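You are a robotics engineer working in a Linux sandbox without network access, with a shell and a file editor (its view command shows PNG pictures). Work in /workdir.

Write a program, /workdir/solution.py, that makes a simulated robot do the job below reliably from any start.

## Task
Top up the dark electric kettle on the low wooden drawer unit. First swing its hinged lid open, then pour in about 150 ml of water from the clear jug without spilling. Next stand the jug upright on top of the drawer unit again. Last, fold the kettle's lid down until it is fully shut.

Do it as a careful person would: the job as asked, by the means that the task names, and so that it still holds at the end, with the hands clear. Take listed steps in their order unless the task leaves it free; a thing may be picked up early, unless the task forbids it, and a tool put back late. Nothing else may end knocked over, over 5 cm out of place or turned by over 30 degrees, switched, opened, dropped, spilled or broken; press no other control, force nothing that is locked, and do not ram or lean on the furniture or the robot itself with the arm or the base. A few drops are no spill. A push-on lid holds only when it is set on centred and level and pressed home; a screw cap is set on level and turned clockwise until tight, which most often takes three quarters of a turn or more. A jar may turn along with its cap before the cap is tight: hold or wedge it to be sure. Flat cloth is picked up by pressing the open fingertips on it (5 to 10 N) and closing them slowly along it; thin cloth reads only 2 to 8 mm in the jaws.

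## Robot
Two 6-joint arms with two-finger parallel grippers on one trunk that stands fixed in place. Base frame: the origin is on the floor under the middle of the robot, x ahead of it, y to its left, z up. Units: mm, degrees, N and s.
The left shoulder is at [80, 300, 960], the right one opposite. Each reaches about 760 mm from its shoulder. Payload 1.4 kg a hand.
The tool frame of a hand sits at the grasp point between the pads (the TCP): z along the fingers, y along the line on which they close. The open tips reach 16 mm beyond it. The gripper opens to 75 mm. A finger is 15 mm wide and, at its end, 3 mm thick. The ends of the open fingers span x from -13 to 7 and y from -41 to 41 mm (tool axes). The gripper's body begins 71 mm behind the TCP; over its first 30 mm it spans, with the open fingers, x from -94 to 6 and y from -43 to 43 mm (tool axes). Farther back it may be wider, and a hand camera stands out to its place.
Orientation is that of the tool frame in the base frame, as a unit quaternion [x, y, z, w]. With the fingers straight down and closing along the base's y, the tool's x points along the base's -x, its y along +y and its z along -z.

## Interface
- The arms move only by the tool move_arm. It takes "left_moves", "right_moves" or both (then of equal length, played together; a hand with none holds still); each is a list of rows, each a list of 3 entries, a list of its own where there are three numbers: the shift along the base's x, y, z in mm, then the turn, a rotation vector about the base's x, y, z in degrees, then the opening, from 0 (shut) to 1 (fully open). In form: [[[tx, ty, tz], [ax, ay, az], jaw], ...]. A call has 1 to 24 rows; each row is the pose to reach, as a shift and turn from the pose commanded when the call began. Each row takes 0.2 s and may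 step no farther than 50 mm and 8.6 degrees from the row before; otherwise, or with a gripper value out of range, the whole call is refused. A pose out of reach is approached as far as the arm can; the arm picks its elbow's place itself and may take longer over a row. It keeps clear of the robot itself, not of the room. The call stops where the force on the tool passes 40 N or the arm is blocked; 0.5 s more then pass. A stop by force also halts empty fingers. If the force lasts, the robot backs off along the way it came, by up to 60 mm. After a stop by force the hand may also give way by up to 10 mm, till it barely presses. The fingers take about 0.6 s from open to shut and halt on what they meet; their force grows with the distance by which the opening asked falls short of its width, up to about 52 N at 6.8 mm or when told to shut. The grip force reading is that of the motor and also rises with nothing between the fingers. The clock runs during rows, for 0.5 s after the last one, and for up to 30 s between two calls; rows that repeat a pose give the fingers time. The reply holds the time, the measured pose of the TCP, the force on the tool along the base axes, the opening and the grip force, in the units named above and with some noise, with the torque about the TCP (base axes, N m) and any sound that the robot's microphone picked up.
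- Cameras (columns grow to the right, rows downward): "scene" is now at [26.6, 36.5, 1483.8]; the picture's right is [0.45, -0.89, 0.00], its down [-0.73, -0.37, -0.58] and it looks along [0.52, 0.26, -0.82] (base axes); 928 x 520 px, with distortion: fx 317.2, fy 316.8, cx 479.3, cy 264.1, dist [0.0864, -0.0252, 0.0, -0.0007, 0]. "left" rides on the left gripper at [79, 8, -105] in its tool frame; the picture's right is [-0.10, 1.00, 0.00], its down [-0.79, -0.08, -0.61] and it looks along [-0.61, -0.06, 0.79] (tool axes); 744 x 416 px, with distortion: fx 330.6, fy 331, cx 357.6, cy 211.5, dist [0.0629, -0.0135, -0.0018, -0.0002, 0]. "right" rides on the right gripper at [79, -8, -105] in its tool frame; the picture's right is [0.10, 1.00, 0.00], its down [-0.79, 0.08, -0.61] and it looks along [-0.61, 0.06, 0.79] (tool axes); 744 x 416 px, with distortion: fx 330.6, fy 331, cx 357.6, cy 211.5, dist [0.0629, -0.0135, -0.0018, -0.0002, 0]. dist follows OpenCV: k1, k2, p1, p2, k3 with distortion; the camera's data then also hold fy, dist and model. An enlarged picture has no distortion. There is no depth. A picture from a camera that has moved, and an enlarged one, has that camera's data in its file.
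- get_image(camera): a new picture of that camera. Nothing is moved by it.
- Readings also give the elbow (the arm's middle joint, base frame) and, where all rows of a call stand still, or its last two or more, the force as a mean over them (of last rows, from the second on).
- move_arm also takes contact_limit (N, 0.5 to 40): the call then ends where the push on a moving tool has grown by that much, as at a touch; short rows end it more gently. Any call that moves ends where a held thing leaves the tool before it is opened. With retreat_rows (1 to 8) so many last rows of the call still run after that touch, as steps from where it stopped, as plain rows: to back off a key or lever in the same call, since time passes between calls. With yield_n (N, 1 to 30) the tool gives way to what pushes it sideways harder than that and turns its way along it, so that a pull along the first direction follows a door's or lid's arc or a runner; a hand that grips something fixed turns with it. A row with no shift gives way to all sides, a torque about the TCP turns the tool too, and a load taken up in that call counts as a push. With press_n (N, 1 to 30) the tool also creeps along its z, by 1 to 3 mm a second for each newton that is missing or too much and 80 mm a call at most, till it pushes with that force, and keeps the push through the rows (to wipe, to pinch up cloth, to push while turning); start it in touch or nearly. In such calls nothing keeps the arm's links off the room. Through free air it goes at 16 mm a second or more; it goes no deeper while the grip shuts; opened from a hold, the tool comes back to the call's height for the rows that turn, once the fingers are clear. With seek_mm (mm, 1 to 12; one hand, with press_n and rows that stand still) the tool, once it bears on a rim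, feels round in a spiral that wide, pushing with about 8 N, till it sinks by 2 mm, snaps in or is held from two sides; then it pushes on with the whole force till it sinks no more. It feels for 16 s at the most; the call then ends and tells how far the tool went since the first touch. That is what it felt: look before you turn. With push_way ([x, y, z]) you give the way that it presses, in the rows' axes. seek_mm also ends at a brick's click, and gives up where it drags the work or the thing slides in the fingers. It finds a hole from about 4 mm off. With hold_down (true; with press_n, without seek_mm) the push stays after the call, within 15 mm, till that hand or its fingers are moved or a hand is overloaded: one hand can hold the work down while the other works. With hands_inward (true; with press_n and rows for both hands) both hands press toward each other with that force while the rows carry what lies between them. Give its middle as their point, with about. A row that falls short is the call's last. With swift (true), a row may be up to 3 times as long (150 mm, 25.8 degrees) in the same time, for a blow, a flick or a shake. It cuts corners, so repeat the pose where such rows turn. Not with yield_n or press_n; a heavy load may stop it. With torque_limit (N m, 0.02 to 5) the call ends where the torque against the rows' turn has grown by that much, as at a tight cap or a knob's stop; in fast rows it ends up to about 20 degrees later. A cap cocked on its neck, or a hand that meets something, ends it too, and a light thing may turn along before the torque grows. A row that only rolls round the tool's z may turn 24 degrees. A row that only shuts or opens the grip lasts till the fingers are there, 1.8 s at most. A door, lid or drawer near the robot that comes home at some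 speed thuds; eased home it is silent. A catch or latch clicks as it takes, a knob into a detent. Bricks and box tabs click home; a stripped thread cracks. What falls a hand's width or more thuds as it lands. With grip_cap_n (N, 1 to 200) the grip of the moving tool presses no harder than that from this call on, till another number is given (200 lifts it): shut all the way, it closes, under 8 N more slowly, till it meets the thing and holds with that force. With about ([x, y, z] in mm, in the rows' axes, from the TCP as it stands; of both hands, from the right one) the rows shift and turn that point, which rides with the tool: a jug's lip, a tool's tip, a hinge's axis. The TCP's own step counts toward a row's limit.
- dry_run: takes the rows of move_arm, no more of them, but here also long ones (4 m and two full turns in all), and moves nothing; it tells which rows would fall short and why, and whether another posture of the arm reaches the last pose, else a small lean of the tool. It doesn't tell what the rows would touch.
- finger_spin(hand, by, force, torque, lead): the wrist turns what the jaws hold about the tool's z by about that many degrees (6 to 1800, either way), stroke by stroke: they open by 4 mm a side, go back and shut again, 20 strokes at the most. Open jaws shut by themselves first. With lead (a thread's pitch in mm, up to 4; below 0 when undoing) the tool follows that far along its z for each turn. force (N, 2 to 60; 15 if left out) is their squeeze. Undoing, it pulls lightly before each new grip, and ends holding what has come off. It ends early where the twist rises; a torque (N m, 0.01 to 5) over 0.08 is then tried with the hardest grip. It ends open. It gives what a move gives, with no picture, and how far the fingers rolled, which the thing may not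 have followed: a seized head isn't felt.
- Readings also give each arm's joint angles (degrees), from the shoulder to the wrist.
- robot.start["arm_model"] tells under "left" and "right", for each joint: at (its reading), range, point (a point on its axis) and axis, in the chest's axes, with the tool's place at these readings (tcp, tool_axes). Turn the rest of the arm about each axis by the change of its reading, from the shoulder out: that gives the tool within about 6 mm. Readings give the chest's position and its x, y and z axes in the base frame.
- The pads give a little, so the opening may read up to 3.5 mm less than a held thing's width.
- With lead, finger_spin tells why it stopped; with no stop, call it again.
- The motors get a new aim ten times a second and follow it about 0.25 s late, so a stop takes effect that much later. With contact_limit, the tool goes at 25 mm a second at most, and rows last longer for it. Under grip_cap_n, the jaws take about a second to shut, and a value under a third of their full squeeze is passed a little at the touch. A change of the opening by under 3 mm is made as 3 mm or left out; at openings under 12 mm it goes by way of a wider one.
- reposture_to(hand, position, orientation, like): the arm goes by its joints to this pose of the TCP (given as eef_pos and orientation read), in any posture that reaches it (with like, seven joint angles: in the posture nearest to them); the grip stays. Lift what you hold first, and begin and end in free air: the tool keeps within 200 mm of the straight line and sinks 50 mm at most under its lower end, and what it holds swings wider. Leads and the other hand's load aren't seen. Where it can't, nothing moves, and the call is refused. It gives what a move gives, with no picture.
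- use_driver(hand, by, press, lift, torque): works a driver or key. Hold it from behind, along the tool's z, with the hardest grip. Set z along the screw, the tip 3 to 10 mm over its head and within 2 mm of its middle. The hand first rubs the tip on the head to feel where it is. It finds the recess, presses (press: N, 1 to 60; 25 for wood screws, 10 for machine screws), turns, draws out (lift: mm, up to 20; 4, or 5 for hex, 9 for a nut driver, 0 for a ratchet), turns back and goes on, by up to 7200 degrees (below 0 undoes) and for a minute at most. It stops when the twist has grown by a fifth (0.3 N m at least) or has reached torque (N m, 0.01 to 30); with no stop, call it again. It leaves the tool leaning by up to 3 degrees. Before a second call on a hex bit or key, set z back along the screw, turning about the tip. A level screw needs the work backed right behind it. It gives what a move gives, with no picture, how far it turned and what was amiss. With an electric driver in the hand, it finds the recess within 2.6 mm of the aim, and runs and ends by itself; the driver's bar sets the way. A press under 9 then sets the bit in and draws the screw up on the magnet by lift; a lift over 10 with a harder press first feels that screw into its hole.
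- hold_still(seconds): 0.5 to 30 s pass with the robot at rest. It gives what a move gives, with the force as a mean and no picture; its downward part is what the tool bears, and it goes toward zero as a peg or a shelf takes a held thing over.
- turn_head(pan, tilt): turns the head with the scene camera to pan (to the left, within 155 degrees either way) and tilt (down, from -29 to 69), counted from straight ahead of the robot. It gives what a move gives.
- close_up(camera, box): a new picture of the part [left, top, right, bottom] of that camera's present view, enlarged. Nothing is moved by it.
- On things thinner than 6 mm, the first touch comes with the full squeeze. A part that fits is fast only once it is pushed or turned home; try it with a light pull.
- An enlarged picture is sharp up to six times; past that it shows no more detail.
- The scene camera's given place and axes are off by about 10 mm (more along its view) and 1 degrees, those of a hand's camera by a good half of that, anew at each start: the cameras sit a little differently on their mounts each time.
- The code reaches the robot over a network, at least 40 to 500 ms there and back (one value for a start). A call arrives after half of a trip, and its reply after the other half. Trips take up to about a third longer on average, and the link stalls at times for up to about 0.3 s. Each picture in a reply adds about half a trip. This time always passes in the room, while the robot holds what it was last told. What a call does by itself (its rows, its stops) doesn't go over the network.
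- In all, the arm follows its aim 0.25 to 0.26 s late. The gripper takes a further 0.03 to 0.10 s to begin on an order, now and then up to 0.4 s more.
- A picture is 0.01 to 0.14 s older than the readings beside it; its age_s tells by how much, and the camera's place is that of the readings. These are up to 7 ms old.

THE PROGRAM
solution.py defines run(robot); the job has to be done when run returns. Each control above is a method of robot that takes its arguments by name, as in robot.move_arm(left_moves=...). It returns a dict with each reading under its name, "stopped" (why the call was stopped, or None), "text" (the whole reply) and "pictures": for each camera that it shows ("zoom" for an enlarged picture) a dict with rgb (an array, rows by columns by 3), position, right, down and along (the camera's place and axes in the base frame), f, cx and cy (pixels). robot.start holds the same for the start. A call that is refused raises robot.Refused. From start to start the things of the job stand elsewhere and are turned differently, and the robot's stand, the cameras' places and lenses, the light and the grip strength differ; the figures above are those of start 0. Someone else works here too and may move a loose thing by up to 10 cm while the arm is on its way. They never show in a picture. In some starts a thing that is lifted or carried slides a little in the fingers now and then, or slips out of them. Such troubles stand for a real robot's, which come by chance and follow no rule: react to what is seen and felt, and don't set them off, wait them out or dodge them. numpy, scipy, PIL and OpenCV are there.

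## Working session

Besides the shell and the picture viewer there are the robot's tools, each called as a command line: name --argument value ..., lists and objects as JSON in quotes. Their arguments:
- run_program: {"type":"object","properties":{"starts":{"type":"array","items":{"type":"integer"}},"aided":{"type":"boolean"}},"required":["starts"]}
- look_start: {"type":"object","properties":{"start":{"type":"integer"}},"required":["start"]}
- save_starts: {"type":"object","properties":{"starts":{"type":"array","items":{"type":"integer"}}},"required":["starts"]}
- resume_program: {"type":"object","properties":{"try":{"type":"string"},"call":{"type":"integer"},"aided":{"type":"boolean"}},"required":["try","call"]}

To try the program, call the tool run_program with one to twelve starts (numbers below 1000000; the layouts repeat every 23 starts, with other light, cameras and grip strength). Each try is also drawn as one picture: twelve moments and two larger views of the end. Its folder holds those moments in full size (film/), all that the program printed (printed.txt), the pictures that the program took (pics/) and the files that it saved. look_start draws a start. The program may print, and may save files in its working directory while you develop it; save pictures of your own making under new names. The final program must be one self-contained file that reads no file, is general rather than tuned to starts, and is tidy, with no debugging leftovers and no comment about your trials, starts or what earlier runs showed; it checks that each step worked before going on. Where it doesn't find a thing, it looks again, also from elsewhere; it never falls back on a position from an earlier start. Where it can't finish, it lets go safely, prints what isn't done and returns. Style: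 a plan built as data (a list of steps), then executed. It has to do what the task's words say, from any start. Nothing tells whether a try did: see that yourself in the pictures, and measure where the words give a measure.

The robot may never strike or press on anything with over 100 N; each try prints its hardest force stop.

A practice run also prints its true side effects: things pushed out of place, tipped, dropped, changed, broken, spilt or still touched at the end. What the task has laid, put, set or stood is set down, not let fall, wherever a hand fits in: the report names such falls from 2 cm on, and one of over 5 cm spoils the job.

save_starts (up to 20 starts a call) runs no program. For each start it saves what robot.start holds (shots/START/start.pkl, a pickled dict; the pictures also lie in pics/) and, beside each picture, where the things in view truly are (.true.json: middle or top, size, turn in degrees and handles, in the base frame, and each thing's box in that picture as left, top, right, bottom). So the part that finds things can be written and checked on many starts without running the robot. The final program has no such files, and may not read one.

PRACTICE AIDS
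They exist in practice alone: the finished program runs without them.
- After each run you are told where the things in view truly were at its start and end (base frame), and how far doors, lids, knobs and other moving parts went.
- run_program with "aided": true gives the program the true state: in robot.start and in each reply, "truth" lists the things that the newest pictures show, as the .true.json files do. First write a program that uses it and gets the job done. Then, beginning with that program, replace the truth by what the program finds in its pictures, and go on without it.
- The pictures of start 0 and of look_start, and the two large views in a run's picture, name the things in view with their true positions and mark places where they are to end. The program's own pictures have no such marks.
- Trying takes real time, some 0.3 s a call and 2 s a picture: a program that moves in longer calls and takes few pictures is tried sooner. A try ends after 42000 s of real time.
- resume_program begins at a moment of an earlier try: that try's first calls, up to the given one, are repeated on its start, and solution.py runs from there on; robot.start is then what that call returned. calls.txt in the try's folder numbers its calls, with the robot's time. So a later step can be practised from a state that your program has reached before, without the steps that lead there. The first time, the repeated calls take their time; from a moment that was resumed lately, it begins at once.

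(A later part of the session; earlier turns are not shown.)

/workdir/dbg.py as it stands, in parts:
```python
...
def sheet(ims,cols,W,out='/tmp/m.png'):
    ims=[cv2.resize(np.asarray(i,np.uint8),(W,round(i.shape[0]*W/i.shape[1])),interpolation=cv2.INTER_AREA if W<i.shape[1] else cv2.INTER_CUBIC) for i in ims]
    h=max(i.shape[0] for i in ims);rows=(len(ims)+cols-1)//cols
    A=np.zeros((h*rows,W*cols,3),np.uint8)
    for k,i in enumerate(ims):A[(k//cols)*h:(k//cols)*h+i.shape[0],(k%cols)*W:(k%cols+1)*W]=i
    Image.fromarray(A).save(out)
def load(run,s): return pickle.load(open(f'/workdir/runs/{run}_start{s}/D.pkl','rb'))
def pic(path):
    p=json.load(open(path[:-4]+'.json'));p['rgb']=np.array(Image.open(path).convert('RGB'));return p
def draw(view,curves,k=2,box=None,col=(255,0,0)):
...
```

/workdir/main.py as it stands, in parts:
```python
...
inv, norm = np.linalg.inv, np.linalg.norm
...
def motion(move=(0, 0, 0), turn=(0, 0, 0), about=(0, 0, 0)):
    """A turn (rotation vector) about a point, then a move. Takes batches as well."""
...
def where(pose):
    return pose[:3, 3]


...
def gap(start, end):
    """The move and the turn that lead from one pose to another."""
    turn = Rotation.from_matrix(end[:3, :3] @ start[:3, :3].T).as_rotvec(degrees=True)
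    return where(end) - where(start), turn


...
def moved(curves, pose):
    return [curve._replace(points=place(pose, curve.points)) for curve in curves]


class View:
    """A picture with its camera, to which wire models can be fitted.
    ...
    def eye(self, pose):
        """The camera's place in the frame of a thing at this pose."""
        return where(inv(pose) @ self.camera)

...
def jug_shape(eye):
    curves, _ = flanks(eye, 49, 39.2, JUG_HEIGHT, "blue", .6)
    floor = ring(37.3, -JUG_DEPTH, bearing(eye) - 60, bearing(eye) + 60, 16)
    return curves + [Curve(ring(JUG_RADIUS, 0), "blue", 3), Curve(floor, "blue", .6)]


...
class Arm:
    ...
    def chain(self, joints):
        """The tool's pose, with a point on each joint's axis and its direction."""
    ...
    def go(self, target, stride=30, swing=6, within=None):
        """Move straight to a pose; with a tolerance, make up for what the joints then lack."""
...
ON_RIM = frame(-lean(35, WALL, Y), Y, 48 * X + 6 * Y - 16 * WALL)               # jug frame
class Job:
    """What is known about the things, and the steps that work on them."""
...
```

```bash
cd /workdir && cut -c1-200 runs/018_start0/log.txt | head -130
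```

```text
>> lid_is_open #0
   fit round_parts sc 0.54 move 2.4 0.4 -3.3 turn 0.2 0.1 -0.0
   fit shape sc 0.47 move -0.9 0.3 0.5 turn -0.4 -0.5 0.1
   fit shape sc 0.48 move 0.1 0.1 -0.0 turn -0.0 0.0 0.2
   fit round_parts sc 0.52 move 2.9 -1.0 5.8 turn 0.6 1.0 -0.0
   fit shape sc 0.35 move -0.9 0.1 1.2 turn 0.0 0.3 -0.3
   fit shape sc 0.36 move 0.1 0.1 -0.1 turn -0.0 -0.0 0.1
<< lid_is_open False lid -0.3 V None offL 0.0 0.0 0.0 offR 0.0 0.0 0.0 skew 0.0 0.0 0.0 |  lid -0.0 K 551.0 -32.0 719.0 t0 y-40.0 J 382.0 80.0 660.0 t0 y54.0
>> reach_for_spout #3
   #4 t8.3 l n18 P 430.5 59.0 925.1 F 0.2 1.4 1.9 w75.1 | lid -0.0 K 551.0 -32.0 719.0 t0 y-40.0 J 382.0 80.0 660.0 t0 y54.0
   look #5 left
   look #6 left
   fit kettle_shape sc 0.44 move -3.0 2.1 9.3 turn -1.1 -0.4 0.3
   #7 t11.4 l n5 P 452.5 41.8 867.4 F -1.6 1.7 3.5 w0.0 | lid -0.0 K 551.0 -32.0 719.0 t0 y-40.0 J 382.0 80.0 660.0 t0 y54.0
   look #8 left
   fit kettle_shape sc 0.41 move -0.1 -0.4 0.8 turn -0.1 0.2 0.1
<< reach_for_spout None lid -0.3 V None offL -6.0 4.9 4.8 offR 0.0 0.0 0.0 skew 0.8 0.3 -1.0 |  lid -0.0 K 551.0 -32.0 719.0 t0 y-40.0 J 382.0 80.0 660.0 t0 y54.0
>> grip_knob #8
   #9 t17.2 r n21 P 438.9 -76.8 908.3 F 0.5 -1.1 1.8 w75.1 | lid -0.0 K 551.0 -32.0 719.0 t0 y-40.0 J 382.0 80.0 660.0 t0 y54.0
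   look #10 right
   look #11 right
   fit lid_shape sc 0.65 move 2.5 3.0 -1.2 turn -1.0 0.5 0.6
   #12 t20.2 r n7 P 480.5 -16.3 870.8 F -3.4 -2.4 0.6 w40.9 | lid -0.0 K 551.0 -32.0 719.0 t0 y-40.0 J 382.0 80.0 660.0 t0 y54.0
   #13 t21.2 r n2 P 482.0 -13.9 872.8 F -3.1 -2.3 2.0 w40.9 | lid -0.0 K 551.0 -32.0 719.0 t0 y-40.0 J 382.0 80.0 660.0 t0 y54.0
   look #14 right
   #15 t23.1 r n5 P 500.6 7.6 852.5 F -3.0 -2.0 2.0 w40.9 | lid -0.0 K 551.0 -32.0 719.0 t0 y-40.0 J 382.0 80.0 660.0 t0 y54.0
   #16 t24.1 r n2 P 501.2 6.8 850.3 F -3.4 -1.9 1.3 w40.9 | lid -0.0 K 551.0 -32.0 719.0 t0 y-40.0 J 382.0 80.0 660.0 t0 y54.0
   #17 t25.3 r n3 P 501.9 7.4 845.5 F -0.4 -0.1 2.2 w40.9 | lid -0.0 K 551.0 -32.0 719.0 t0 y-40.0 J 382.0 80.0 660.0 t0 y54.0
   #18 t27.7 r n7 P 502.1 6.8 845.7 F -0.4 0.0 2.8 w14.5 | lid 0.0 K 551.0 -32.0 719.0 t0 y-40.0 J 382.0 80.0 660.0 t0 y54.0
<< grip_knob None lid -0.3 V None offL -6.0 4.9 4.8 offR -0.9 5.6 0.4 skew 0.8 0.3 -1.0 |  lid 0.0 K 551.0 -32.0 719.0 t0 y-40.0 J 382.0 80.0 660.0 t0 y54.0
>> unlatch_lid #18
   #19 t29.1 l n4 P 460.3 33.7 843.6 F -3.6 2.1 2.6 w0.0 | lid 0.0 K 551.0 -32.0 719.0 t0 y-40.0 J 382.0 80.0 660.0 t0 y54.0
   #20 t30.1 l n2 P 461.8 32.8 845.9 F 0.4 0.8 -1.6 w0.0 | lid 0.0 K 551.0 -32.0 719.0 t0 y-40.0 J 382.0 80.0 660.0 t0 y54.0
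   #21 t31.5 l n4 P 461.0 33.2 834.7 F 0.6 -0.4 2.3 w0.0 | lid 0.0 K 551.0 -32.0 719.0 t0 y-40.0 J 382.0 80.0 660.0 t0 y54.0
   #22 t32.5 l n2 P 460.7 35.0 832.7 F 0.8 -0.1 2.3 w0.0 | lid 0.0 K 551.0 -32.0 719.0 t0 y-40.0 J 382.0 80.0 660.0 t0 y54.0
   #23 t33.5 l n2 P 460.7 36.2 831.6 F -0.7 -0.5 5.8 w0.0 | lid 0.0 K 551.0 -32.0 719.0 t0 y-40.0 J 382.0 80.0 660.0 t0 y54.0
   #24 t34.6 l n2 P 459.3 35.9 829.7 F -2.1 1.6 10.4 w0.0 | lid 0.0 K 551.0 -32.0 719.0 t0 y-40.0 J 382.0 80.0 660.0 t0 y54.0
   #25 t35.6 l n2 P 458.5 36.4 828.0 F 0.5 0.0 11.5 w0.0 | lid 0.0 K 551.0 -32.0 719.0 t0 y-40.0 J 382.0 80.0 660.0 t0 y54.0
   #26 t36.6 l n2 P 455.4 37.0 824.9 F 0.1 -0.5 15.1 w0.0 | lid 0.0 K 551.0 -32.0 719.0 t0 y-40.0 J 382.0 80.0 660.0 t0 y54.0
   #27 t37.6 r n2 P 502.5 7.5 847.0 F -1.5 0.0 -2.8 w14.5 | lid 0.0 K 551.0 -32.0 719.0 t0 y-40.0 J 382.0 80.0 660.0 t0 y54.0
   #28 t38.6 r n2 P 502.5 7.8 847.3 F -0.8 -1.3 -4.4 w14.5 | lid 0.1 K 551.0 -32.0 719.0 t0 y-40.0 J 382.0 80.0 660.0 t0 y54.0
   #29 t39.7 r n2 P 503.5 6.8 847.3 F -0.9 -1.3 -1.7 w14.5 | lid 0.1 K 551.0 -32.0 719.0 t0 y-40.0 J 382.0 80.0 660.0 t0 y54.0
   #30 t40.7 r n2 P 502.2 9.0 847.9 F -1.6 -0.7 -3.8 w14.2 | lid 0.1 K 551.0 -32.0 719.0 t0 y-40.0 J 382.0 80.0 660.0 t0 y54.0
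   #31 t41.7 r n2 P 502.9 8.2 848.3 F -3.2 -1.0 -7.3 w14.5 | lid 0.1 K 551.0 -32.0 719.0 t0 y-40.0 J 382.0 80.0 660.0 t0 y54.0
   #32 t42.7 r n2 P 502.7 8.6 848.6 F -1.1 -1.1 -6.6 w14.5 | lid 0.1 K 551.0 -32.0 719.0 t0 y-40.0 J 382.0 80.0 660.0 t0 y54.0
   #33 t43.7 r n2 P 502.7 9.1 849.1 F 0.8 -1.0 -8.9 w14.5 | lid 0.2 K 551.0 -32.0 719.0 t0 y-40.0 J 382.0 80.0 660.0 t0 y54.0
   #34 t44.8 r n2 P 502.8 9.2 849.4 F -2.8 -1.1 -9.3 w14.5 | lid 0.2 K 551.0 -32.0 719.0 t0 y-40.0 J 382.0 80.0 660.0 t0 y54.0
   #35 t45.8 r n2 P 502.6 10.6 855.1 F -1.4 -2.2 -10.7 w14.5 | lid 3.5 K 550.0 -32.0 720.0 t1 y-40.0 J 382.0 80.0 660.0 t0 y54.0
   #36 t47.1 r n4 P 503.3 9.3 856.8 F -2.1 -3.2 -0.8 w14.5 | lid 5.7 K 550.0 -32.0 720.0 t1 y-40.0 J 382.0 80.0 660.0 t0 y54.0
   #37 t48.6 r n4 P 509.7 2.0 874.5 F -6.9 -1.0 -0.3 w14.5 | lid 15.7 K 550.0 -32.0 720.0 t1 y-40.0 J 382.0 80.0 660.0 t0 y54.0
   #38 t50.4 l n6 P 459.4 34.9 832.5 F 0.7 0.5 0.5 w0.0 | lid 15.7 K 550.0 -32.0 720.0 t1 y-40.0 J 382.0 80.0 660.0 t0 y54.0
   #39 t52.4 l n7 P 429.0 58.5 905.7 F 4.7 -3.5 -2.7 w0.0 | lid 15.6 K 551.0 -32.0 720.0 t1 y-40.0 J 382.0 80.0 660.0 t0 y54.0
   #40 t56.2 l n16 P 361.1 297.0 943.2 F -2.1 -2.0 -0.1 w75.1 | lid 15.6 K 551.0 -32.0 720.0 t1 y-40.0 J 382.0 80.0 660.0 t0 y54.0
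<< unlatch_lid None lid -0.3 V None offL -6.0 4.9 4.8 offR -0.9 5.6 0.4 skew 0.8 0.3 -1.0 |  lid 15.6 K 551.0 -32.0 720.0 t1 y-40.0 J 382.0 80.0 660.0 t0 y54.0
>> raise_lid #40
   #41 t58.2 r n7 P 509.5 2.1 874.7 F -3.1 0.0 -2.3 w14.8 | lid 15.6 K 551.0 -32.0 720.0 t1 y-40.0 J 382.0 80.0 660.0 t0 y54.0
   #42 t62.4 r n18 P 598.0 -69.8 935.1 F -7.4 -0.7 1.8 w14.5 | lid 85.0 K 551.0 -32.0 719.0 t1 y-39.0 J 382.0 80.0 660.0 t0 y54.0
<< raise_lid None lid -0.3 V None offL -6.0 4.9 4.8 offR -0.9 5.6 0.4 skew 0.8 0.3 -1.0 |  lid 85.0 K 551.0 -32.0 719.0 t1 y-39.0 J 382.0 80.0 660.0 t0 y54.0
>> clear_hands #42
   #43 t64.3 r n6 P 597.7 -69.7 935.1 F -8.8 -0.6 1.9 w14.5 | lid 85.0 K 551.0 -32.0 719.0 t1 y-39.0 J 382.0 80.0 660.0 t0 y54.0
   #44 t67.4 r n7 P 597.5 -69.4 935.4 F -0.1 0.7 -0.2 w37.7 | lid 84.2 K 551.0 -31.0 719.0 t1 y-39.0 J 382.0 80.0 660.0 t0 y54.0
   #45 t69.4 r n7 P 578.9 -155.9 933.7 F 7.7 1.1 -4.1 w37.7 | lid 84.2 K 551.0 -31.0 719.0 t1 y-39.0 J 382.0 80.0 660.0 t0 y54.0
   #46 t74.4 r n22 P 358.7 -303.0 944.0 F 3.5 0.3 0.6 w74.5 | lid 84.2 K 551.0 -31.0 719.0 t1 y-39.0 J 382.0 80.0 660.0 t0 y54.0
<< clear_hands None lid -0.3 V None offL -6.0 4.9 4.8 offR -0.9 5.6 0.4 skew 0.8 0.3 -1.0 |  lid 84.2 K 551.0 -31.0 719.0 t1 y-39.0 J 382.0 80.0 660.0 t0 y54.0
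>> lid_is_open #46
   fit round_parts sc 0.49 move 20.4 0.7 -23.2 turn -0.1 1.0 0.0
   fit shape sc 0.38 move 0.0 0.0 -0.0 turn -0.0 0.0 -0.1
   fit shape sc 0.38 move -0.0 0.0 0.0 turn -0.0 -0.0 -0.1
   fit round_parts sc 0.53 move 11.3 0.8 -6.8 turn 0.1 0.5 0.0
   fit shape sc 0.43 move 1.0 -0.2 -2.1 turn 0.1 -0.0 -0.8
   fit shape sc 0.47 move 0.0 -0.0 0.2 turn 0.0 0.1 -1.1
<< lid_is_open True lid 82.4 V None offL -6.0 4.9 4.8 offR -0.9 5.6 0.4 skew 0.8 0.3 -1.0 |  lid 84.2 K 551.0 -31.0 719.0 t1 y-39.0 J 382.0 80.0 660.0 t0 y54.0
>> water_is_poured #49
   fit jug_shape sc 0.64 move -3.3 -1.6 12.0 turn 0.7 -0.7 0.0
<< water_is_poured False lid 82.4 V 200.1 offL -6.0 4.9 4.8 offR -0.9 5.6 0.4 skew 0.8 0.3 -1.0 |  lid 84.2 K 551.0 -31.0 719.0 t1 y-39.0 J 382.0 80.0 660.0 t0 y54.0
>> grip_jug #53
   #54 t83.4 l n11 P 312.5 104.0 902.8 F 1.0 -1.3 1.7 w75.1 | lid 84.2 K 551.0 -31.0 719.0 t1 y-39.0 J 382.0 80.0 660.0 t0 y54.0
   #55 t84.8 l n5 P 313.3 104.1 825.8 F -1.6 1.1 3.2 w75.1 | lid 84.2 K 551.0 -31.0 719.0 t1 y-39.0 J 382.0 80.0 660.0 t0 y54.0
   #56 t85.7 l n2 P 312.6 104.3 824.7 F -0.4 -0.4 2.1 w75.1 | lid 84.2 K 551.0 -31.0 719.0 t1 y-39.0 J 382.0 80.0 660.0 t0 y54.0
   #57 t86.7 l n2 P 310.3 107.6 821.4 F -1.6 -0.6 1.6 w75.1 | lid 84.2 K 551.0 -31.0 719.0 t1 y-39.0 J 382.0 80.0 660.0 t0 y54.0
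   #58 t87.7 l n2 P 311.0 108.7 821.3 F -0.2 -1.2 1.5 w75.1 | lid 84.2 K 551.0 -31.0 719.0 t1 y-39.0 J 382.0 80.0 660.0 t0 y54.0
   #59 t88.7 l n2 P 311.0 108.7 821.3 F -0.7 -1.3 1.9 w75.1 | lid 84.2 K 551.0 -31.0 719.0 t1 y-39.0 J 382.0 80.0 660.0 t0 y54.0
   look #60 left
   fit jug_shape sc 0.31 move 9.0 -1.8 -11.2 turn -1.4 -1.8 0.0
   #61 t91.2 l n7 P 349.7 112.6 763.9 F -3.1 0.3 1.8 w38.0 | lid 84.2 K 551.0 -31.0 719.0 t1 y-39.0 J 382.0 80.0 660.0 t0 y54.0
   #62 t92.2 l n2 P 353.7 109.4 766.1 F -2.5 2.1 2.0 w38.0 | lid 84.2 K 551.0 -31.0 719.0 t1 y-39.0 J 382.0 80.0 660.0 t0 y54.0
   #63 t93.2 l n2 P 355.7 108.4 767.6 F -2.4 0.2 1.7 w38.0 | lid 84.2 K 551.0 -31.0 719.0 t1 y-39.0 J 382.0 80.0 660.0 t0 y54.0
   #64 t94.2 l n2 P 355.4 107.1 767.7 F -1.2 2.1 2.5 w38.0 | lid 84.2 K 551.0 -31.0 719.0 t1 y-39.0 J 382.0 80.0 660.0 t0 y54.0
   #65 t95.2 l n2 P 356.3 108.0 767.7 F -3.1 0.8 2.0 w38.0 | lid 84.2 K 551.0 -31.0 719.0 t1 y-39.0 J 382.0 80.0 660.0 t0 y54.0
   look #66 left
   fit jug_shape sc 0.33 move -5.1 -0.5 5.1 turn 1.2 1.6 0.0
   #67 t97.9 l n8 P 361.5 109.1 726.1 F -2.4 1.3 2.5 w38.0 | lid 84.2 K 551.0 -31.0 719.0 t1 y-39.0 J 382.0 80.0 660.0 t0 y54.0
   #68 t98.9 l n2 P 366.4 105.2 728.5 F 0.8 0.4 -1.1 w38.0 | lid 84.2 K 551.0 -31.0 719.0 t1 y-39.0 J 382.0 80.0 660.0 t0 y54.0
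   #69 t99.9 l n2 P 368.7 102.2 729.7 F -1.0 1.2 2.1 w38.0 | lid 84.2 K 551.0 -31.0 719.0 t1 y-39.0 J 382.0 80.0 660.0 t0 y54.0
   #70 t100.9 l n2 P 367.7 100.6 729.2 F -0.4 0.2 0.2 w38.0 | lid 84.2 K 551.0 -31.0 719.0 t1 y-39.0 J 382.0 80.0 660.0 t0 y54.0
   #71 t101.9 l n2 P 367.2 102.4 728.6 F 0.6 -1.6 1.2 w38.0 | lid 84.2 K 551.0 -31.0 719.0 t1 y-39.0 J 382.0 80.0 660.0 t0 y54.0
   look #72 left
   #73 t104.3 l n7 P 366.2 104.5 727.8 F -1.6 -0.1 0.8 w3.8 | lid 84.2 K 551.0 -31.0 719.0 t1 y-39.0 J 382.0 77.0 661.0 t1 y57.0
   look #74 left
   fit jug_shape sc 0.13 move -2.2 2.7 -2.2 turn -1.0 0.0 -0.0
!! the jug does not show in the hand
>> clear_hands #74
   #75 t106.6 l n6 P 358.5 110.0 736.4 F -0.1 -0.1 -6.7 w3.8 | lid 84.2 K 551.0 -31.0 719.0 t1 y-39.0 J 371.0 85.0 667.0 t3 y57.0
   #76 t109.0 l n7 P 364.2 106.3 739.9 F -0.2 -0.6 -3.7 w38.0 | lid 84.2 K 551.0 -31.0 719.0 t1 y-39.0 J 367.0 88.0 660.0 t0 y59.0
   #77 t112.6 l n15 P 355.5 95.3 953.6 F -0.1 1.3 -3.8 w38.0 | lid 84.2 K 551.0 -31.0 719.0 t1 y-39.0 J 367.0 88.0 660.0 t0 y59.0
   #78 t115.0 l n9 P 378.6 297.2 959.0 F -4.4 -0.5 -1.1 w74.8 | lid 84.2 K 551.0 -31.0 719.0 t1 y-39.0 J 367.0 88.0 660.0 t0 y59.0
<< clear_hands None lid 82.4 V 200.1 offL -6.0 4.9 4.8 offR -0.9 5.6 0.4 skew 1.2 0.2 -0.9 |  lid 84.2 K 551.0 -31.0 719.0 t1 y-39.0 J 367.0 88.0 660.0 t0 y59.0
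>> water_is_poured #78
   fit jug_shape sc 0.61 move -3.0 -1.8 12.2 turn 0.7 -0.5 -0.0
<< water_is_poured False lid 82.4 V 200.1 offL -6.0 4.9 4.8 offR -0.9 5.6 0.4 skew 1.2 0.2 -0.9 |  lid 84.2 K 551.0 -31.0 719.0 t1 y-39.0 J 367.0 88.0 660.0 t0 y59.0
>> grip_jug #82
   #83 t120.1 l n11 P 306.4 94.9 928.2 F 1.4 1.4 2.1 w74.8 | lid 84.2 K 551.0 -31.0 719.0 t1 y-39.0 J 367.0 88.0 660.0 t0 y59.0
   #84 t121.9 l n6 P 305.6 98.5 833.5 F -1.5 2.1 2.1 w74.8 | lid 84.2 K 551.0 -31.0 719.0 t1 y-39.0 J 367.0 88.0 660.0 t0 y59.0
   #85 t122.7 l n2 P 300.9 104.1 827.9 F 0.8 0.0 0.9 w74.8 | lid 84.2 K 551.0 -31.0 719.0 t1 y-39.0 J 367.0 88.0 660.0 t0 y59.0
   #86 t123.7 l n2 P 300.9 104.2 827.9 F 0.6 -0.2 1.7 w74.8 | lid 84.2 K 551.0 -31.0 719.0 t1 y-39.0 J 367.0 88.0 660.0 t0 y59.0
   #87 t124.7 l n2 P 300.8 105.0 827.7 F 0.2 -1.0 0.9 w74.8 | lid 84.2 K 551.0 -31.0 719.0 t1 y-39.0 J 367.0 88.0 660.0 t0 y59.0
   #88 t125.7 l n2 P 300.8 105.0 827.7 F 0.0 -1.5 1.6 w74.8 | lid 84.2 K 551.0 -31.0 719.0 t1 y-39.0 J 367.0 88.0 660.0 t0 y59.0
   look #89 left
   fit jug_shape sc 0.33 move 0.4 0.5 -7.5 turn -0.2 1.0 -0.0
   #90 t127.5 l n7 P 312.2 106.7 820.8 F -1.2 -0.9 1.5 w38.0 | lid 84.2 K 551.0 -31.0 719.0 t1 y-39.0 J 367.0 88.0 660.0 t0 y59.0
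   #91 t128.5 l n2 P 310.4 111.7 817.0 F 1.5 -2.3 0.0 w38.0 | lid 84.2 K 551.0 -31.0 719.0 t1 y-39.0 J 367.0 88.0 660.0 t0 y59.0
   #92 t129.5 l n2 P 309.8 112.4 816.4 F 0.8 -1.1 0.3 w38.0 | lid 84.2 K 551.0 -31.0 719.0 t1 y-39.0 J 367.0 88.0 660.0 t0 y59.0
   #93 t130.5 l n2 P 309.8 112.4 816.4 F 1.5 -0.3 0.3 w38.0 | lid 84.2 K 551.0 -31.0 719.0 t1 y-39.0 J 367.0 88.0 660.0 t0 y59.0
   #94 t131.5 l n2 P 308.6 112.6 815.8 F -1.1 -0.4 -0.2 w38.0 | lid 84.2 K 551.0 -31.0 719.0 t1 y-39.0 J 367.0 88.0 660.0 t0 y59.0
   look #95 left
   fit jug_shape sc 0.35 move 0.3 0.4 -0.5 turn 0.7 -0.5 -0.0
   #96 t134.6 l n16 P 307.5 108.9 820.2 F -0.7 -0.6 2.5 w38.0 | lid 84.2 K 551.0 -31.0 719.0 t1 y-39.0 J 367.0 88.0 660.0 t0 y59.0
   #97 t135.6 l n2 P 310.9 108.4 819.7 F -2.4 1.8 0.2 w38.0 | lid 84.2 K 551.0 -31.0 719.0 t1 y-39.0 J 367.0 88.0 660.0 t0 y59.0
   #98 t136.6 l n2 P 316.5 104.2 822.4 F -1.6 2.0 -0.2 w38.0 | lid 84.2 K 551.0 -31.0 719.0 t1 y-39.0 J 367.0 88.0 660.0 t0 y59.0
   #99 t137.6 l n2 P 319.1 103.4 823.0 F -1.5 2.3 0.7 w38.0 | lid 84.2 K 551.0 -31.0 719.0 t1 y-39.0 J 367.0 88.0 660.0 t0 y59.0
```

```bash
cd /workdir && cat >> dbg.py <<'E'
def looks(run,s):
    L=pickle.load(open(f'/workdir/runs/{run}_start{s}/looks.pkl','rb'))
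    for l in L:
        f=f"/workdir/runs/{run}_start{s}/pics/{l['n']:03d}_{l['side']}.png"
        l['file']=f
    return {l['n']:l for l in L}
def lview(l):
    v=View(pic(l['file']));v.camera=l['camera'].copy();return v
E
cat > t7.py <<'E'
from dbg import *
L=looks('018',0)
for n,l in L.items(): print(n,l['step'],l['q'],where(l['tool']),where(l['camera']))
ims=[]
for n in (60,66,72,74,89,95):
    l=L[n];v=lview(l)
    J=l['tool']@(l['held'] if l['held'] is not None else inv(ON_RIM))
    ims.append(draw(v,moved(jug_shape(v.eye(J)),J) if n in(72,74) else [],1))
sheet(ims,3,640)
E
python t7.py; cat runs/018_start0/calls.txt | sed -n 88,92p | cut -c1-300
```

```text
5 reach_for_spout [ 23.1   8.5 128.9  -6.2  78.3  79.9] [430.5  59.  925.1] [313.8  50.  987.5]
6 reach_for_spout [ 23.1   8.5 128.9  -6.2  78.3  79.9] [430.5  59.  925.1] [312.4  44.4 982.7]
8 reach_for_spout [ 24.1  22.5 128.3 -20.8  78.7  81.8] [450.5  43.7 863.9] [332.5  29.  921.6]
10 grip_knob [ 22.1   9.8 134.8 -25.9  63.8 -13.6] [438.9 -76.8 908.3] [ 364.5 -182.3  882.4]
11 grip_knob [ 22.1   9.8 134.8 -25.9  63.8 -13.6] [438.9 -76.8 908.3] [ 365.6 -174.8  885.4]
14 grip_knob [ 28.4  27.2 121.4 -31.7  69.5 -10.5] [482.  -13.9 872.8] [ 408.8 -111.8  849. ]
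60 grip_jug [ 42.8   5.2 143.1   1.7 110.   39.6] [309.2 112.5 820.1] [182.  124.9 853.7]
66 grip_jug [ 36.6  22.  142.2 -19.4 106.3  34.3] [346.9 116.3 762.1] [219.4 129.5 794.3]
72 grip_jug [ 36.2  33.  138.6 -26.1 105.9  33.9] [363.8 106.2 726.5] [235.9 120.  756.7]
74 grip_jug [ 36.1  33.  138.5 -25.3 106.2  33.8] [362.8 108.3 725.7] [235.  121.5 756.9]
89 grip_jug [ 46.1   3.3 143.3   5.  114.1  46.8] [297.9 109.4 826. ] [169.6 112.  857.7]
95 grip_jug [ 42.    6.1 142.8   2.9 109.1  41.2] [308.8 116.9 815.5] [182.1 125.3 852. ]
101 grip_jug [ 42.4   6.6 141.    2.2 109.7  40.1] [317.7 105.3 822.3] [190.2 116.9 855.5]
117 grip_jug [ 54.7  -1.   67.7  85.7 114.2  47.4] [ 264.4   79.3 1149.5] [ 137.7   99.9 1181.4]
130 grip_jug [ 55.    0.9  66.4  84.6 114.5  47.5] [ 271.3   68.7 1148.5] [ 144.4   89.5 1179.1]
88 125.7 s move_arm
89 125.8 s get_image
90 127.5 s move_arm
91 128.5 s move_arm
92 129.5 s move_armTraceback (most recent call last):
  File "/workdir/t7.py", line 6, in <module>
    l=L[n];v=lview(l)
             ~~~~~^^^
  File "/workdir/dbg.py", line 30, in lview
    v=View(pic(l['file']));v.camera=l['camera'].copy();return v
           ~~~^^^^^^^^^^^
  File "/workdir/dbg.py", line 14, in pic
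    p=json.load(open(path[:-4]+'.json'));p['rgb']=np.array(Image.open(path).convert('RGB'));return p
                ~~~~^^^^^^^^^^^^^^^^^^^
FileNotFoundError: [Errno 2] No such file or directory: '/workdir/runs/018_start0/pics/060_left.json'
```

View /tmp/m.png

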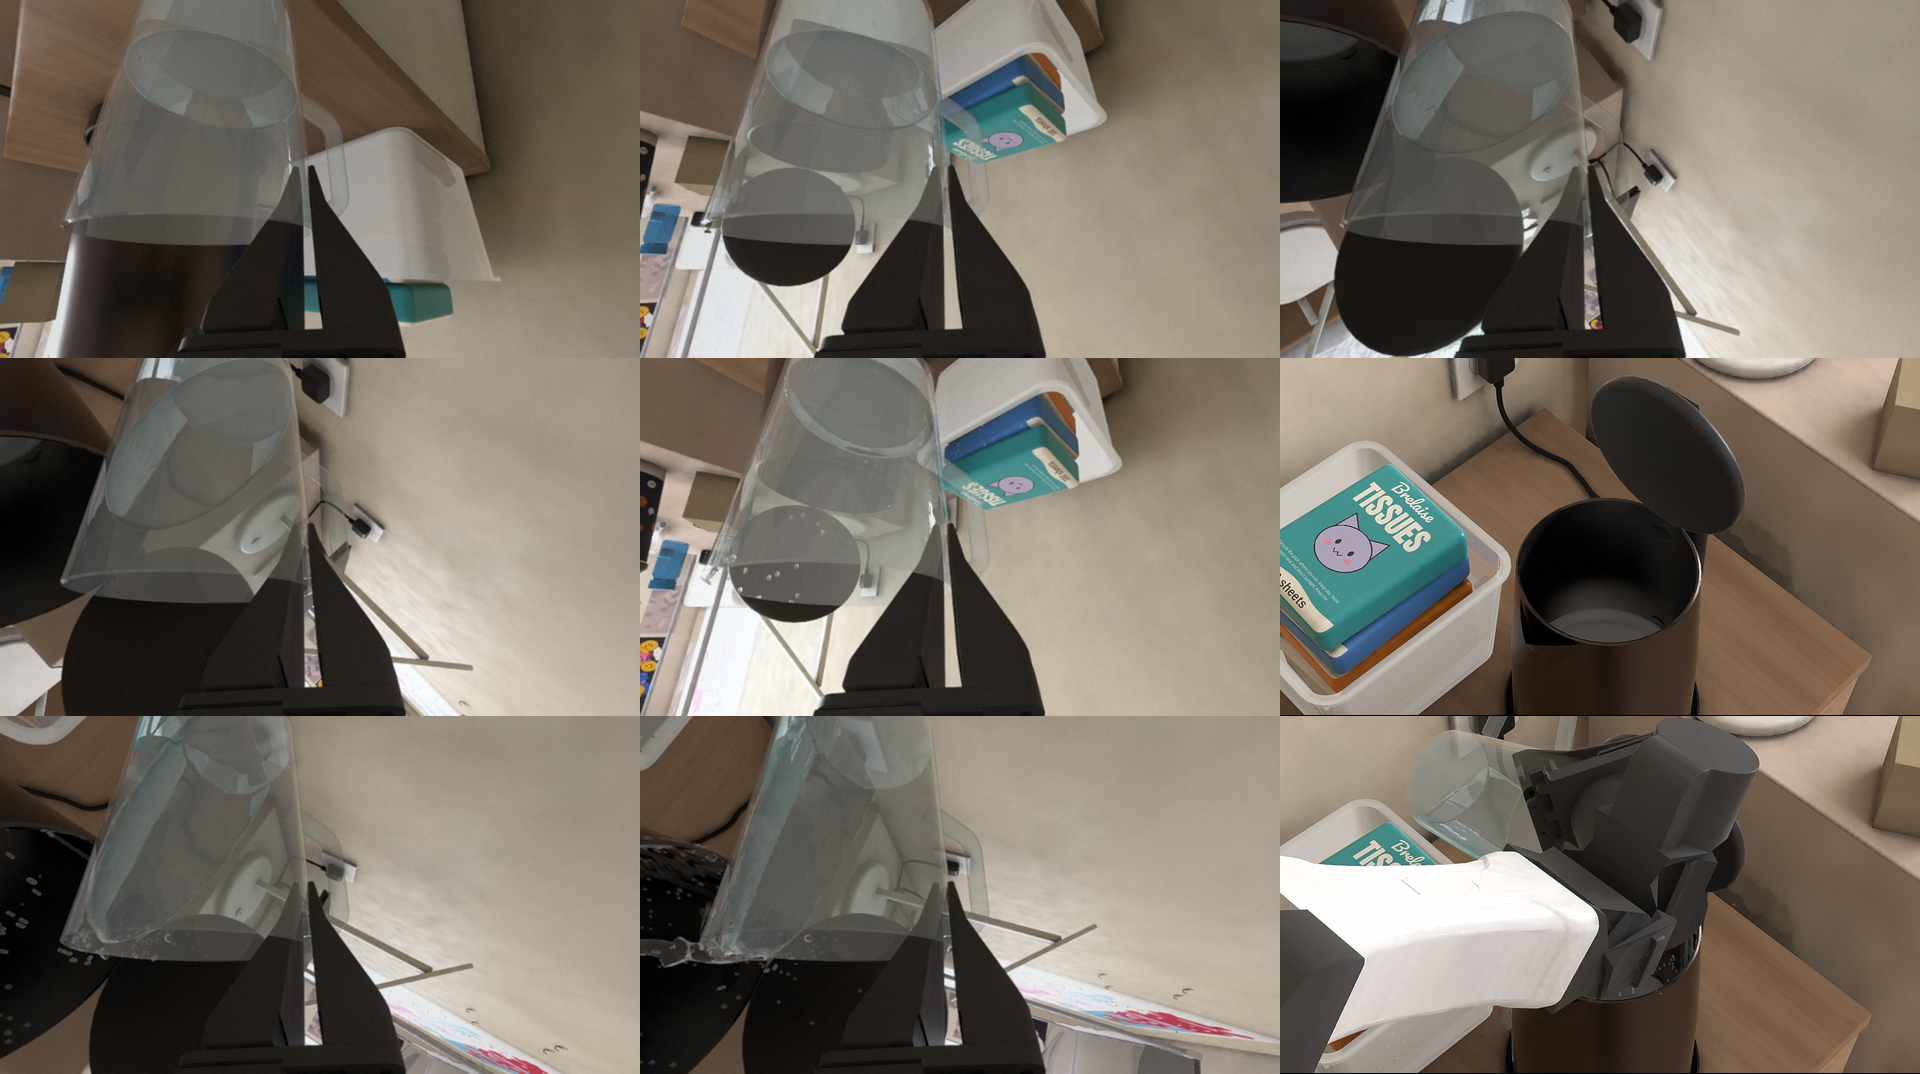

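View /workdir/runs/018_start0/film.png

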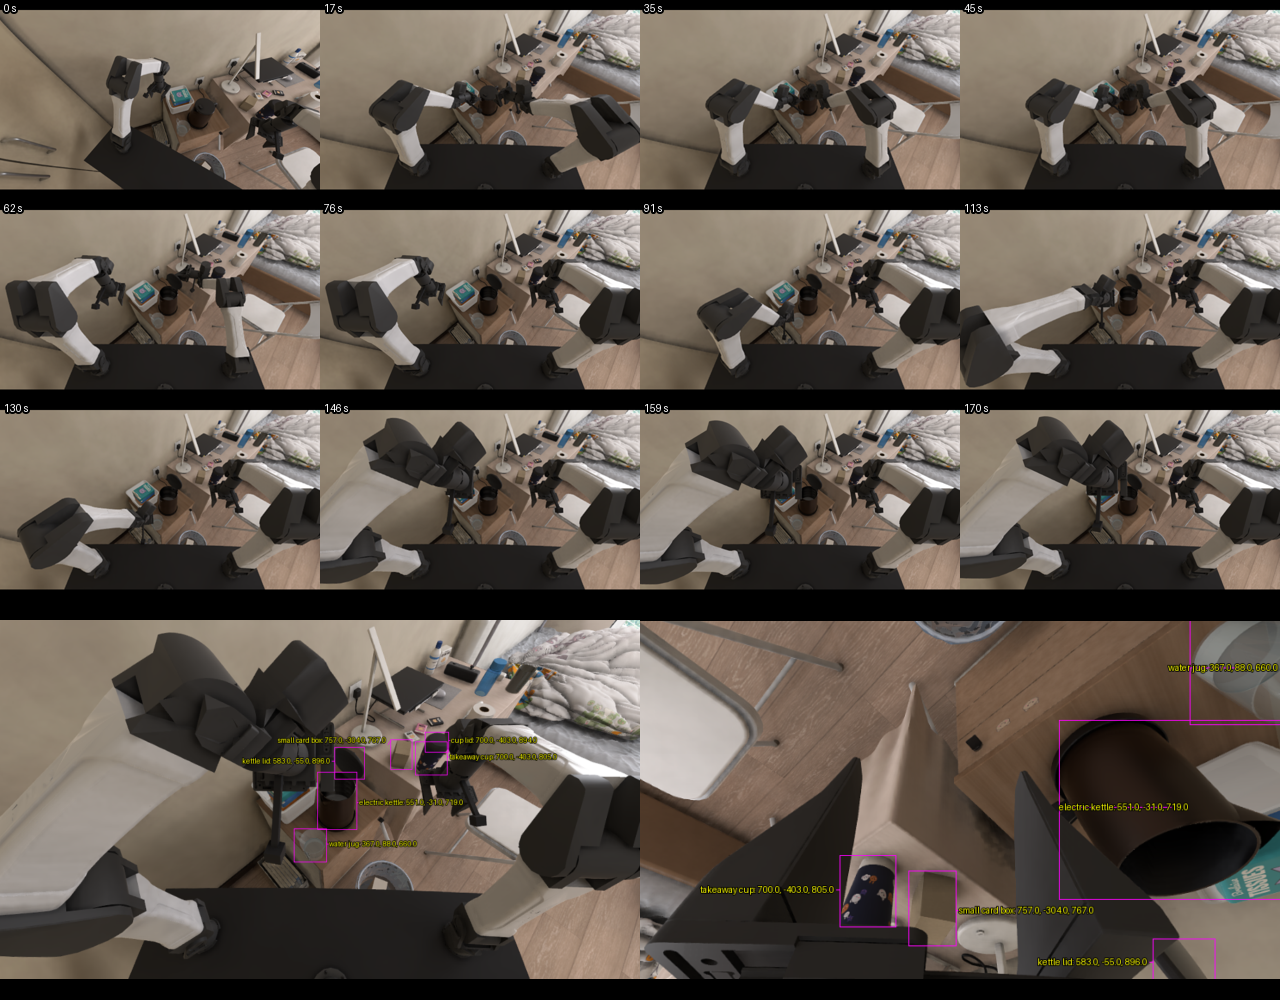

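```bash
cd /workdir && ls runs/018_start0/pics | grep -v json | tr '\n' ' '; python - <<'E'
import pickle,numpy as np
s=pickle.load(open('shots/0/start.pkl','rb'));m=s['arm_model']['left']
for k in m: print(k,np.round(np.array(m[k],float),2).tolist() if not isinstance(m[k],str) else m[k])
E
sed -n '/#99 /,/#120 /p' runs/018_start0/log.txt | cut -c1-90; cat kin.py | head -40
```

```text
000_left.png 000_right.png 000_scene.png 002_scene.png 003_zoom.png 006_left.png 007_left.png 009_left.png 012_right.png 013_right.png 016_right.png 060_scene.png 061_zoom.png 063_scene.png 064_zoom.png 065_zoom.png 073_left.png 080_left.png 087_left.png 090_left.png 097_scene.png 098_zoom.png 099_zoom.png 107_left.png 114_left.png 121_left.png 128_scene.png 129_zoom.png 130_zoom.png 139_left.png 142_scene.png 143_zoom.png 144_zoom.png 152_left.png 156_scene.png 157_zoom.png 158_zoom.png at [0.03, 26.68, 0.0, 93.21, 59.82, 89.61, -0.34]
range [[-148.0, 173.0], [-88.0, 118.0], [0.0, 0.0], [2.0, 175.0], [-88.0, 88.0], [2.0, 178.0], [-118.0, 118.0]]
point [[60.0, 300.0, -40.9], [80.0, 300.0, 0.0], [80.0, 300.0, 0.0], [198.5, 299.9, 235.9], [440.8, 299.8, 165.8], [480.7, 299.8, 92.0], [441.4, 299.5, 56.5]]
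axis [[0.0, 0.0, -1.0], [0.0, 1.0, 0.0], [0.0, 0.0, 0.0], [0.0, 1.0, 0.0], [0.0, 1.0, 0.0], [1.0, -0.0, 0.01], [-0.0, 0.01, 1.0]]
slides [0.0, 0.0, 0.0, 0.0, 0.0, 0.0, 0.0]
tcp [398.1, 298.9, -74.7]
tool_axes [[-1.0, 0.01, -0.01], [0.01, 1.0, -0.01], [0.0, -0.01, -1.0]]
   #99 t137.6 l n2 P 319.1 103.4 823.0 F -1.5 2.3 0.7 w38.0 | lid 84.2 K 551.0 -31.0 719.0
   #100 t138.6 l n2 P 318.9 103.1 823.1 F -2.4 1.6 0.6 w38.0 | lid 84.2 K 551.0 -31.0 719.
   look #101 left
   #102 t141.0 l n7 P 319.7 102.6 823.4 F -1.7 2.0 -0.1 w0.0 | lid 84.2 K 551.0 -31.0 719.
!! the fingers missed the jug's rim
>> clear_hands #102
   #103 t142.8 l n6 P 296.6 89.2 937.2 F 1.7 0.5 -2.0 w0.0 | lid 84.2 K 551.0 -31.0 719.0 
   #104 t145.8 l n18 P 267.5 68.5 1161.5 F -0.9 3.2 -4.2 w0.0 | lid 84.2 K 551.0 -31.0 719
   #105 t147.2 l n17 P 267.6 66.6 1164.4 F 0.1 2.2 -4.3 w74.8 | lid 84.2 K 551.0 -31.0 719
<< clear_hands None lid 82.4 V 200.1 offL -6.0 4.9 4.8 offR -0.9 5.6 0.4 skew 0.5 0.1 -0.9
>> water_is_poured #105
   fit jug_shape sc 0.61 move -2.9 -1.8 11.8 turn 0.7 -0.5 -0.0
<< water_is_poured False lid 82.4 V 201.4 offL -6.0 4.9 4.8 offR -0.9 5.6 0.4 skew 0.5 0.1
>> grip_jug #109
   #110 t150.3 l n23 P 269.3 63.0 1165.4 F -0.4 2.0 -3.6 w74.8 | lid 84.2 K 551.0 -31.0 71
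   #111 t151.2 l n24 P 269.4 62.4 1166.7 F -1.2 3.7 -6.9 w74.8 | lid 84.2 K 551.0 -31.0 71
   #112 t152.2 l n2 P 270.0 62.8 1155.8 F 1.7 -2.5 4.0 w74.8 | lid 84.2 K 551.0 -31.0 719.
   #113 t153.2 l n2 P 264.5 76.9 1150.3 F 0.9 -0.1 -1.2 w74.8 | lid 84.2 K 551.0 -31.0 719
   #114 t154.2 l n2 P 265.2 77.5 1150.2 F 0.9 0.2 0.1 w74.8 | lid 84.2 K 551.0 -31.0 719.0
   #115 t155.2 l n2 P 265.7 77.4 1150.6 F 0.6 -1.3 1.4 w74.8 | lid 84.2 K 551.0 -31.0 719.
   #116 t156.2 l n2 P 265.2 76.8 1150.2 F 0.8 0.5 -0.1 w74.8 | lid 84.2 K 551.0 -31.0 719.
   look #117 left
   fit jug_shape sc 0.00 move -0.0 -0.0 -0.0 turn -0.0 0.0 -0.0
!! the left camera does not show what the hand came for
>> clear_hands #117
   #118 t157.5 l n24 P 268.1 72.1 1160.0 F -2.2 3.8 -6.4 w74.8 | lid 84.2 K 551.0 -31.0 71
<< clear_hands None lid 82.4 V 201.4 offL -6.0 4.9 4.8 offR -0.9 5.6 0.4 skew 0.5 0.1 -0.9
>> water_is_poured #118
   fit jug_shape sc 0.61 move -3.0 -1.8 12.1 turn 0.7 -0.5 0.0
<< water_is_poured False lid 82.4 V 200.1 offL -6.0 4.9 4.8 offR -0.9 5.6 0.4 skew 0.5 0.1
>> grip_jug #122
   #123 t160.6 l n23 P 269.7 69.9 1159.9 F -1.3 2.7 -3.4 w74.8 | lid 84.2 K 551.0 -31.0 71
   #124 t161.4 l n24 P 269.6 69.0 1161.4 F -1.1 3.3 -3.9 w74.8 | lid 84.2 K 551.0 -31.0 71
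   #125 t162.4 l n2 P 271.1 66.9 1149.4 F 0.7 -1.7 4.7 w74.8 | lid 84.2 K 551.0 -31.0 719.
   #126 t163.4 l n2 P 271.4 67.3 1149.4 F 0.1 -2.3 3.7 w74.8 | lid 84.2 K 551.0 -31.0 719.
   #127 t164.4 l n2 P 271.1 66.2 1148.6 F -0.1 -1.7 2.3 w74.8 | lid 84.2 K 551.0 -31.0 719
   #128 t165.4 l n2 P 271.6 66.7 1148.7 F 0.6 -1.7 2.9 w74.8 | lid 84.2 K 551.0 -31.0 719.
   #129 t166.4 l n2 P 272.1 66.2 1149.2 F 0.9 -1.8 1.8 w74.8 | lid 84.2 K 551.0 -31.0 719.
   look #130 left
   fit jug_shape sc 0.00 move -0.0 -0.0 -0.0 turn -0.0 0.0 -0.0
!! the left camera does not show what the hand came for
>> clear_hands #130
   #131 t167.8 l n24 P 280.0 55.8 1165.1 F -2.1 3.9 -6.8 w74.8 | lid 84.2 K 551.0 -31.0 71
<< clear_hands None lid 82.4 V 200.1 offL -6.0 4.9 4.8 offR -0.9 5.6 0.4 skew 0.5 0.1 -0.9
>> water_is_poured #131
   fit jug_shape sc 0.61 move -3.0 -1.8 12.0 turn 0.7 -0.5 0.0
<< water_is_poured False lid 82.4 V 200.1 offL -6.0 4.9 4.8 offR -0.9 5.6 0.4 skew 0.5 0.1
import numpy as np, pickle
from scipy.spatial.transform import Rotation as Rot
def rv(v): return Rot.from_rotvec(np.radians(v)).as_matrix()
def unit(v):
    v=np.asarray(v,float); return v/np.linalg.norm(v)
def hd(a): return np.array([np.cos(np.radians(a)),np.sin(np.radians(a)),0.])
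Z=np.array([0,0,1.])
def axrot(a,t):
    c,s=np.cos(t),np.sin(t);x,y,z=a;C=1-c
    return np.array([[c+x*x*C,x*y*C-z*s,x*z*C+y*s],[y*x*C+z*s,c+y*y*C,y*z*C-x*s],[z*x*C-y*s,z*y*C+x*s,c+z*z*C]])
class Arm:
    def __init__(s,start,side):
        m=start['arm_model'][side]; c=np.array(start['chest position'])
        s.idx=[i for i in range(7) if np.linalg.norm(m['axis'][i])>0.5]
        s.at=np.array(m['at'])[s.idx]; s.rng=np.array(m['range'])[s.idx]
        s.pt=np.array(m['point'])[s.idx]+c; s.ax=np.array([unit(m['axis'][i]) for i in s.idx])
        s.tcp=np.array(m['tcp'])+c; s.R0=np.array(m['tool_axes']).T
    def fk(s,q):
        R=np.eye(3);t=np.zeros(3);P=[];A=[]
        for i in range(6):
            P.append(R@s.pt[i]+t);A.append(R@s.ax[i])
            Ri=axrot(s.ax[i],np.radians(q[i]-s.at[i]))
            t=t+R@(s.pt[i]-Ri@s.pt[i]);R=R@Ri
        return R@s.tcp+t,R@s.R0,np.array(P),np.array(A)
    def ik(s,p,R,q=None,it=60):
        q=s.at.copy() if q is None else np.array(q,float)
        for k in range(it):
            p0,R0,P,A=s.fk(q)
            e=np.r_[p-p0,200*Rot.from_matrix(R@R0.T).as_rotvec()]
            if np.linalg.norm(e)<0.05:break
            J=np.vstack([np.cross(A,p0-P).T,200*A.T])
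            d=np.degrees(np.linalg.solve(J.T@J+25*np.eye(6),J.T@e))
            d*=min(1,15/np.abs(d).max())
            q=np.clip(q+d,s.rng[:,0],s.rng[:,1])
        return q,np.linalg.norm(e)
def frame(z,x):
    z=unit(z);x=unit(np.asarray(x,float)-z*(z@x));return np.c_[x,np.cross(z,x),z]
```

```bash
cd /workdir && cat > x1.py <<'E'

def run(robot):
    np.set_printoptions(precision=1, suppress=True, linewidth=200)
    job=Job(robot);l=job.left
    def dry(poses):
        start=l.chain(l.aim)[0]
        rows=[[*(v.tolist() for v in gap(start,p)),1.] for p in poses]
        return robot.dry_run(left_moves=rows)
    G=lambda x,y,z,az=90:motion([x,y,z],Z*az)@ON_RIM
    r=dry([G(400,60,900),G(320,60,820)]);print({k:v for k,v in r.items() if k not in('pictures','truth')})
    r=dry([G(400,60,900),G(400,60,820)]);print(r['text'])
    for y in(30,130):
      for z in(720,780,840,900,960,1020):
        out=[]
        for x in range(400,290,-10):
            out.append(G(x,y,z))
        print(y,z,dry([G(450,y,900),G(450,y,z)]+out)['text'][:330].replace('\n',' / '))
    l.go(G(400,60,900));l.go(G(400,60,830))
    r=robot.move_arm(left_moves=[[[-20.*k,0,0],[0,0,0],1] for k in range(1,9)]);print(r['text']);print([k for k in r])
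    r=robot.move_arm(left_moves=[[[20.*k,0,0],[0,0,0],1] for k in range(1,3)]);print(r['text'][:100])
E
cat main.py x1.py > solution.py
```

```text
(no output)
```

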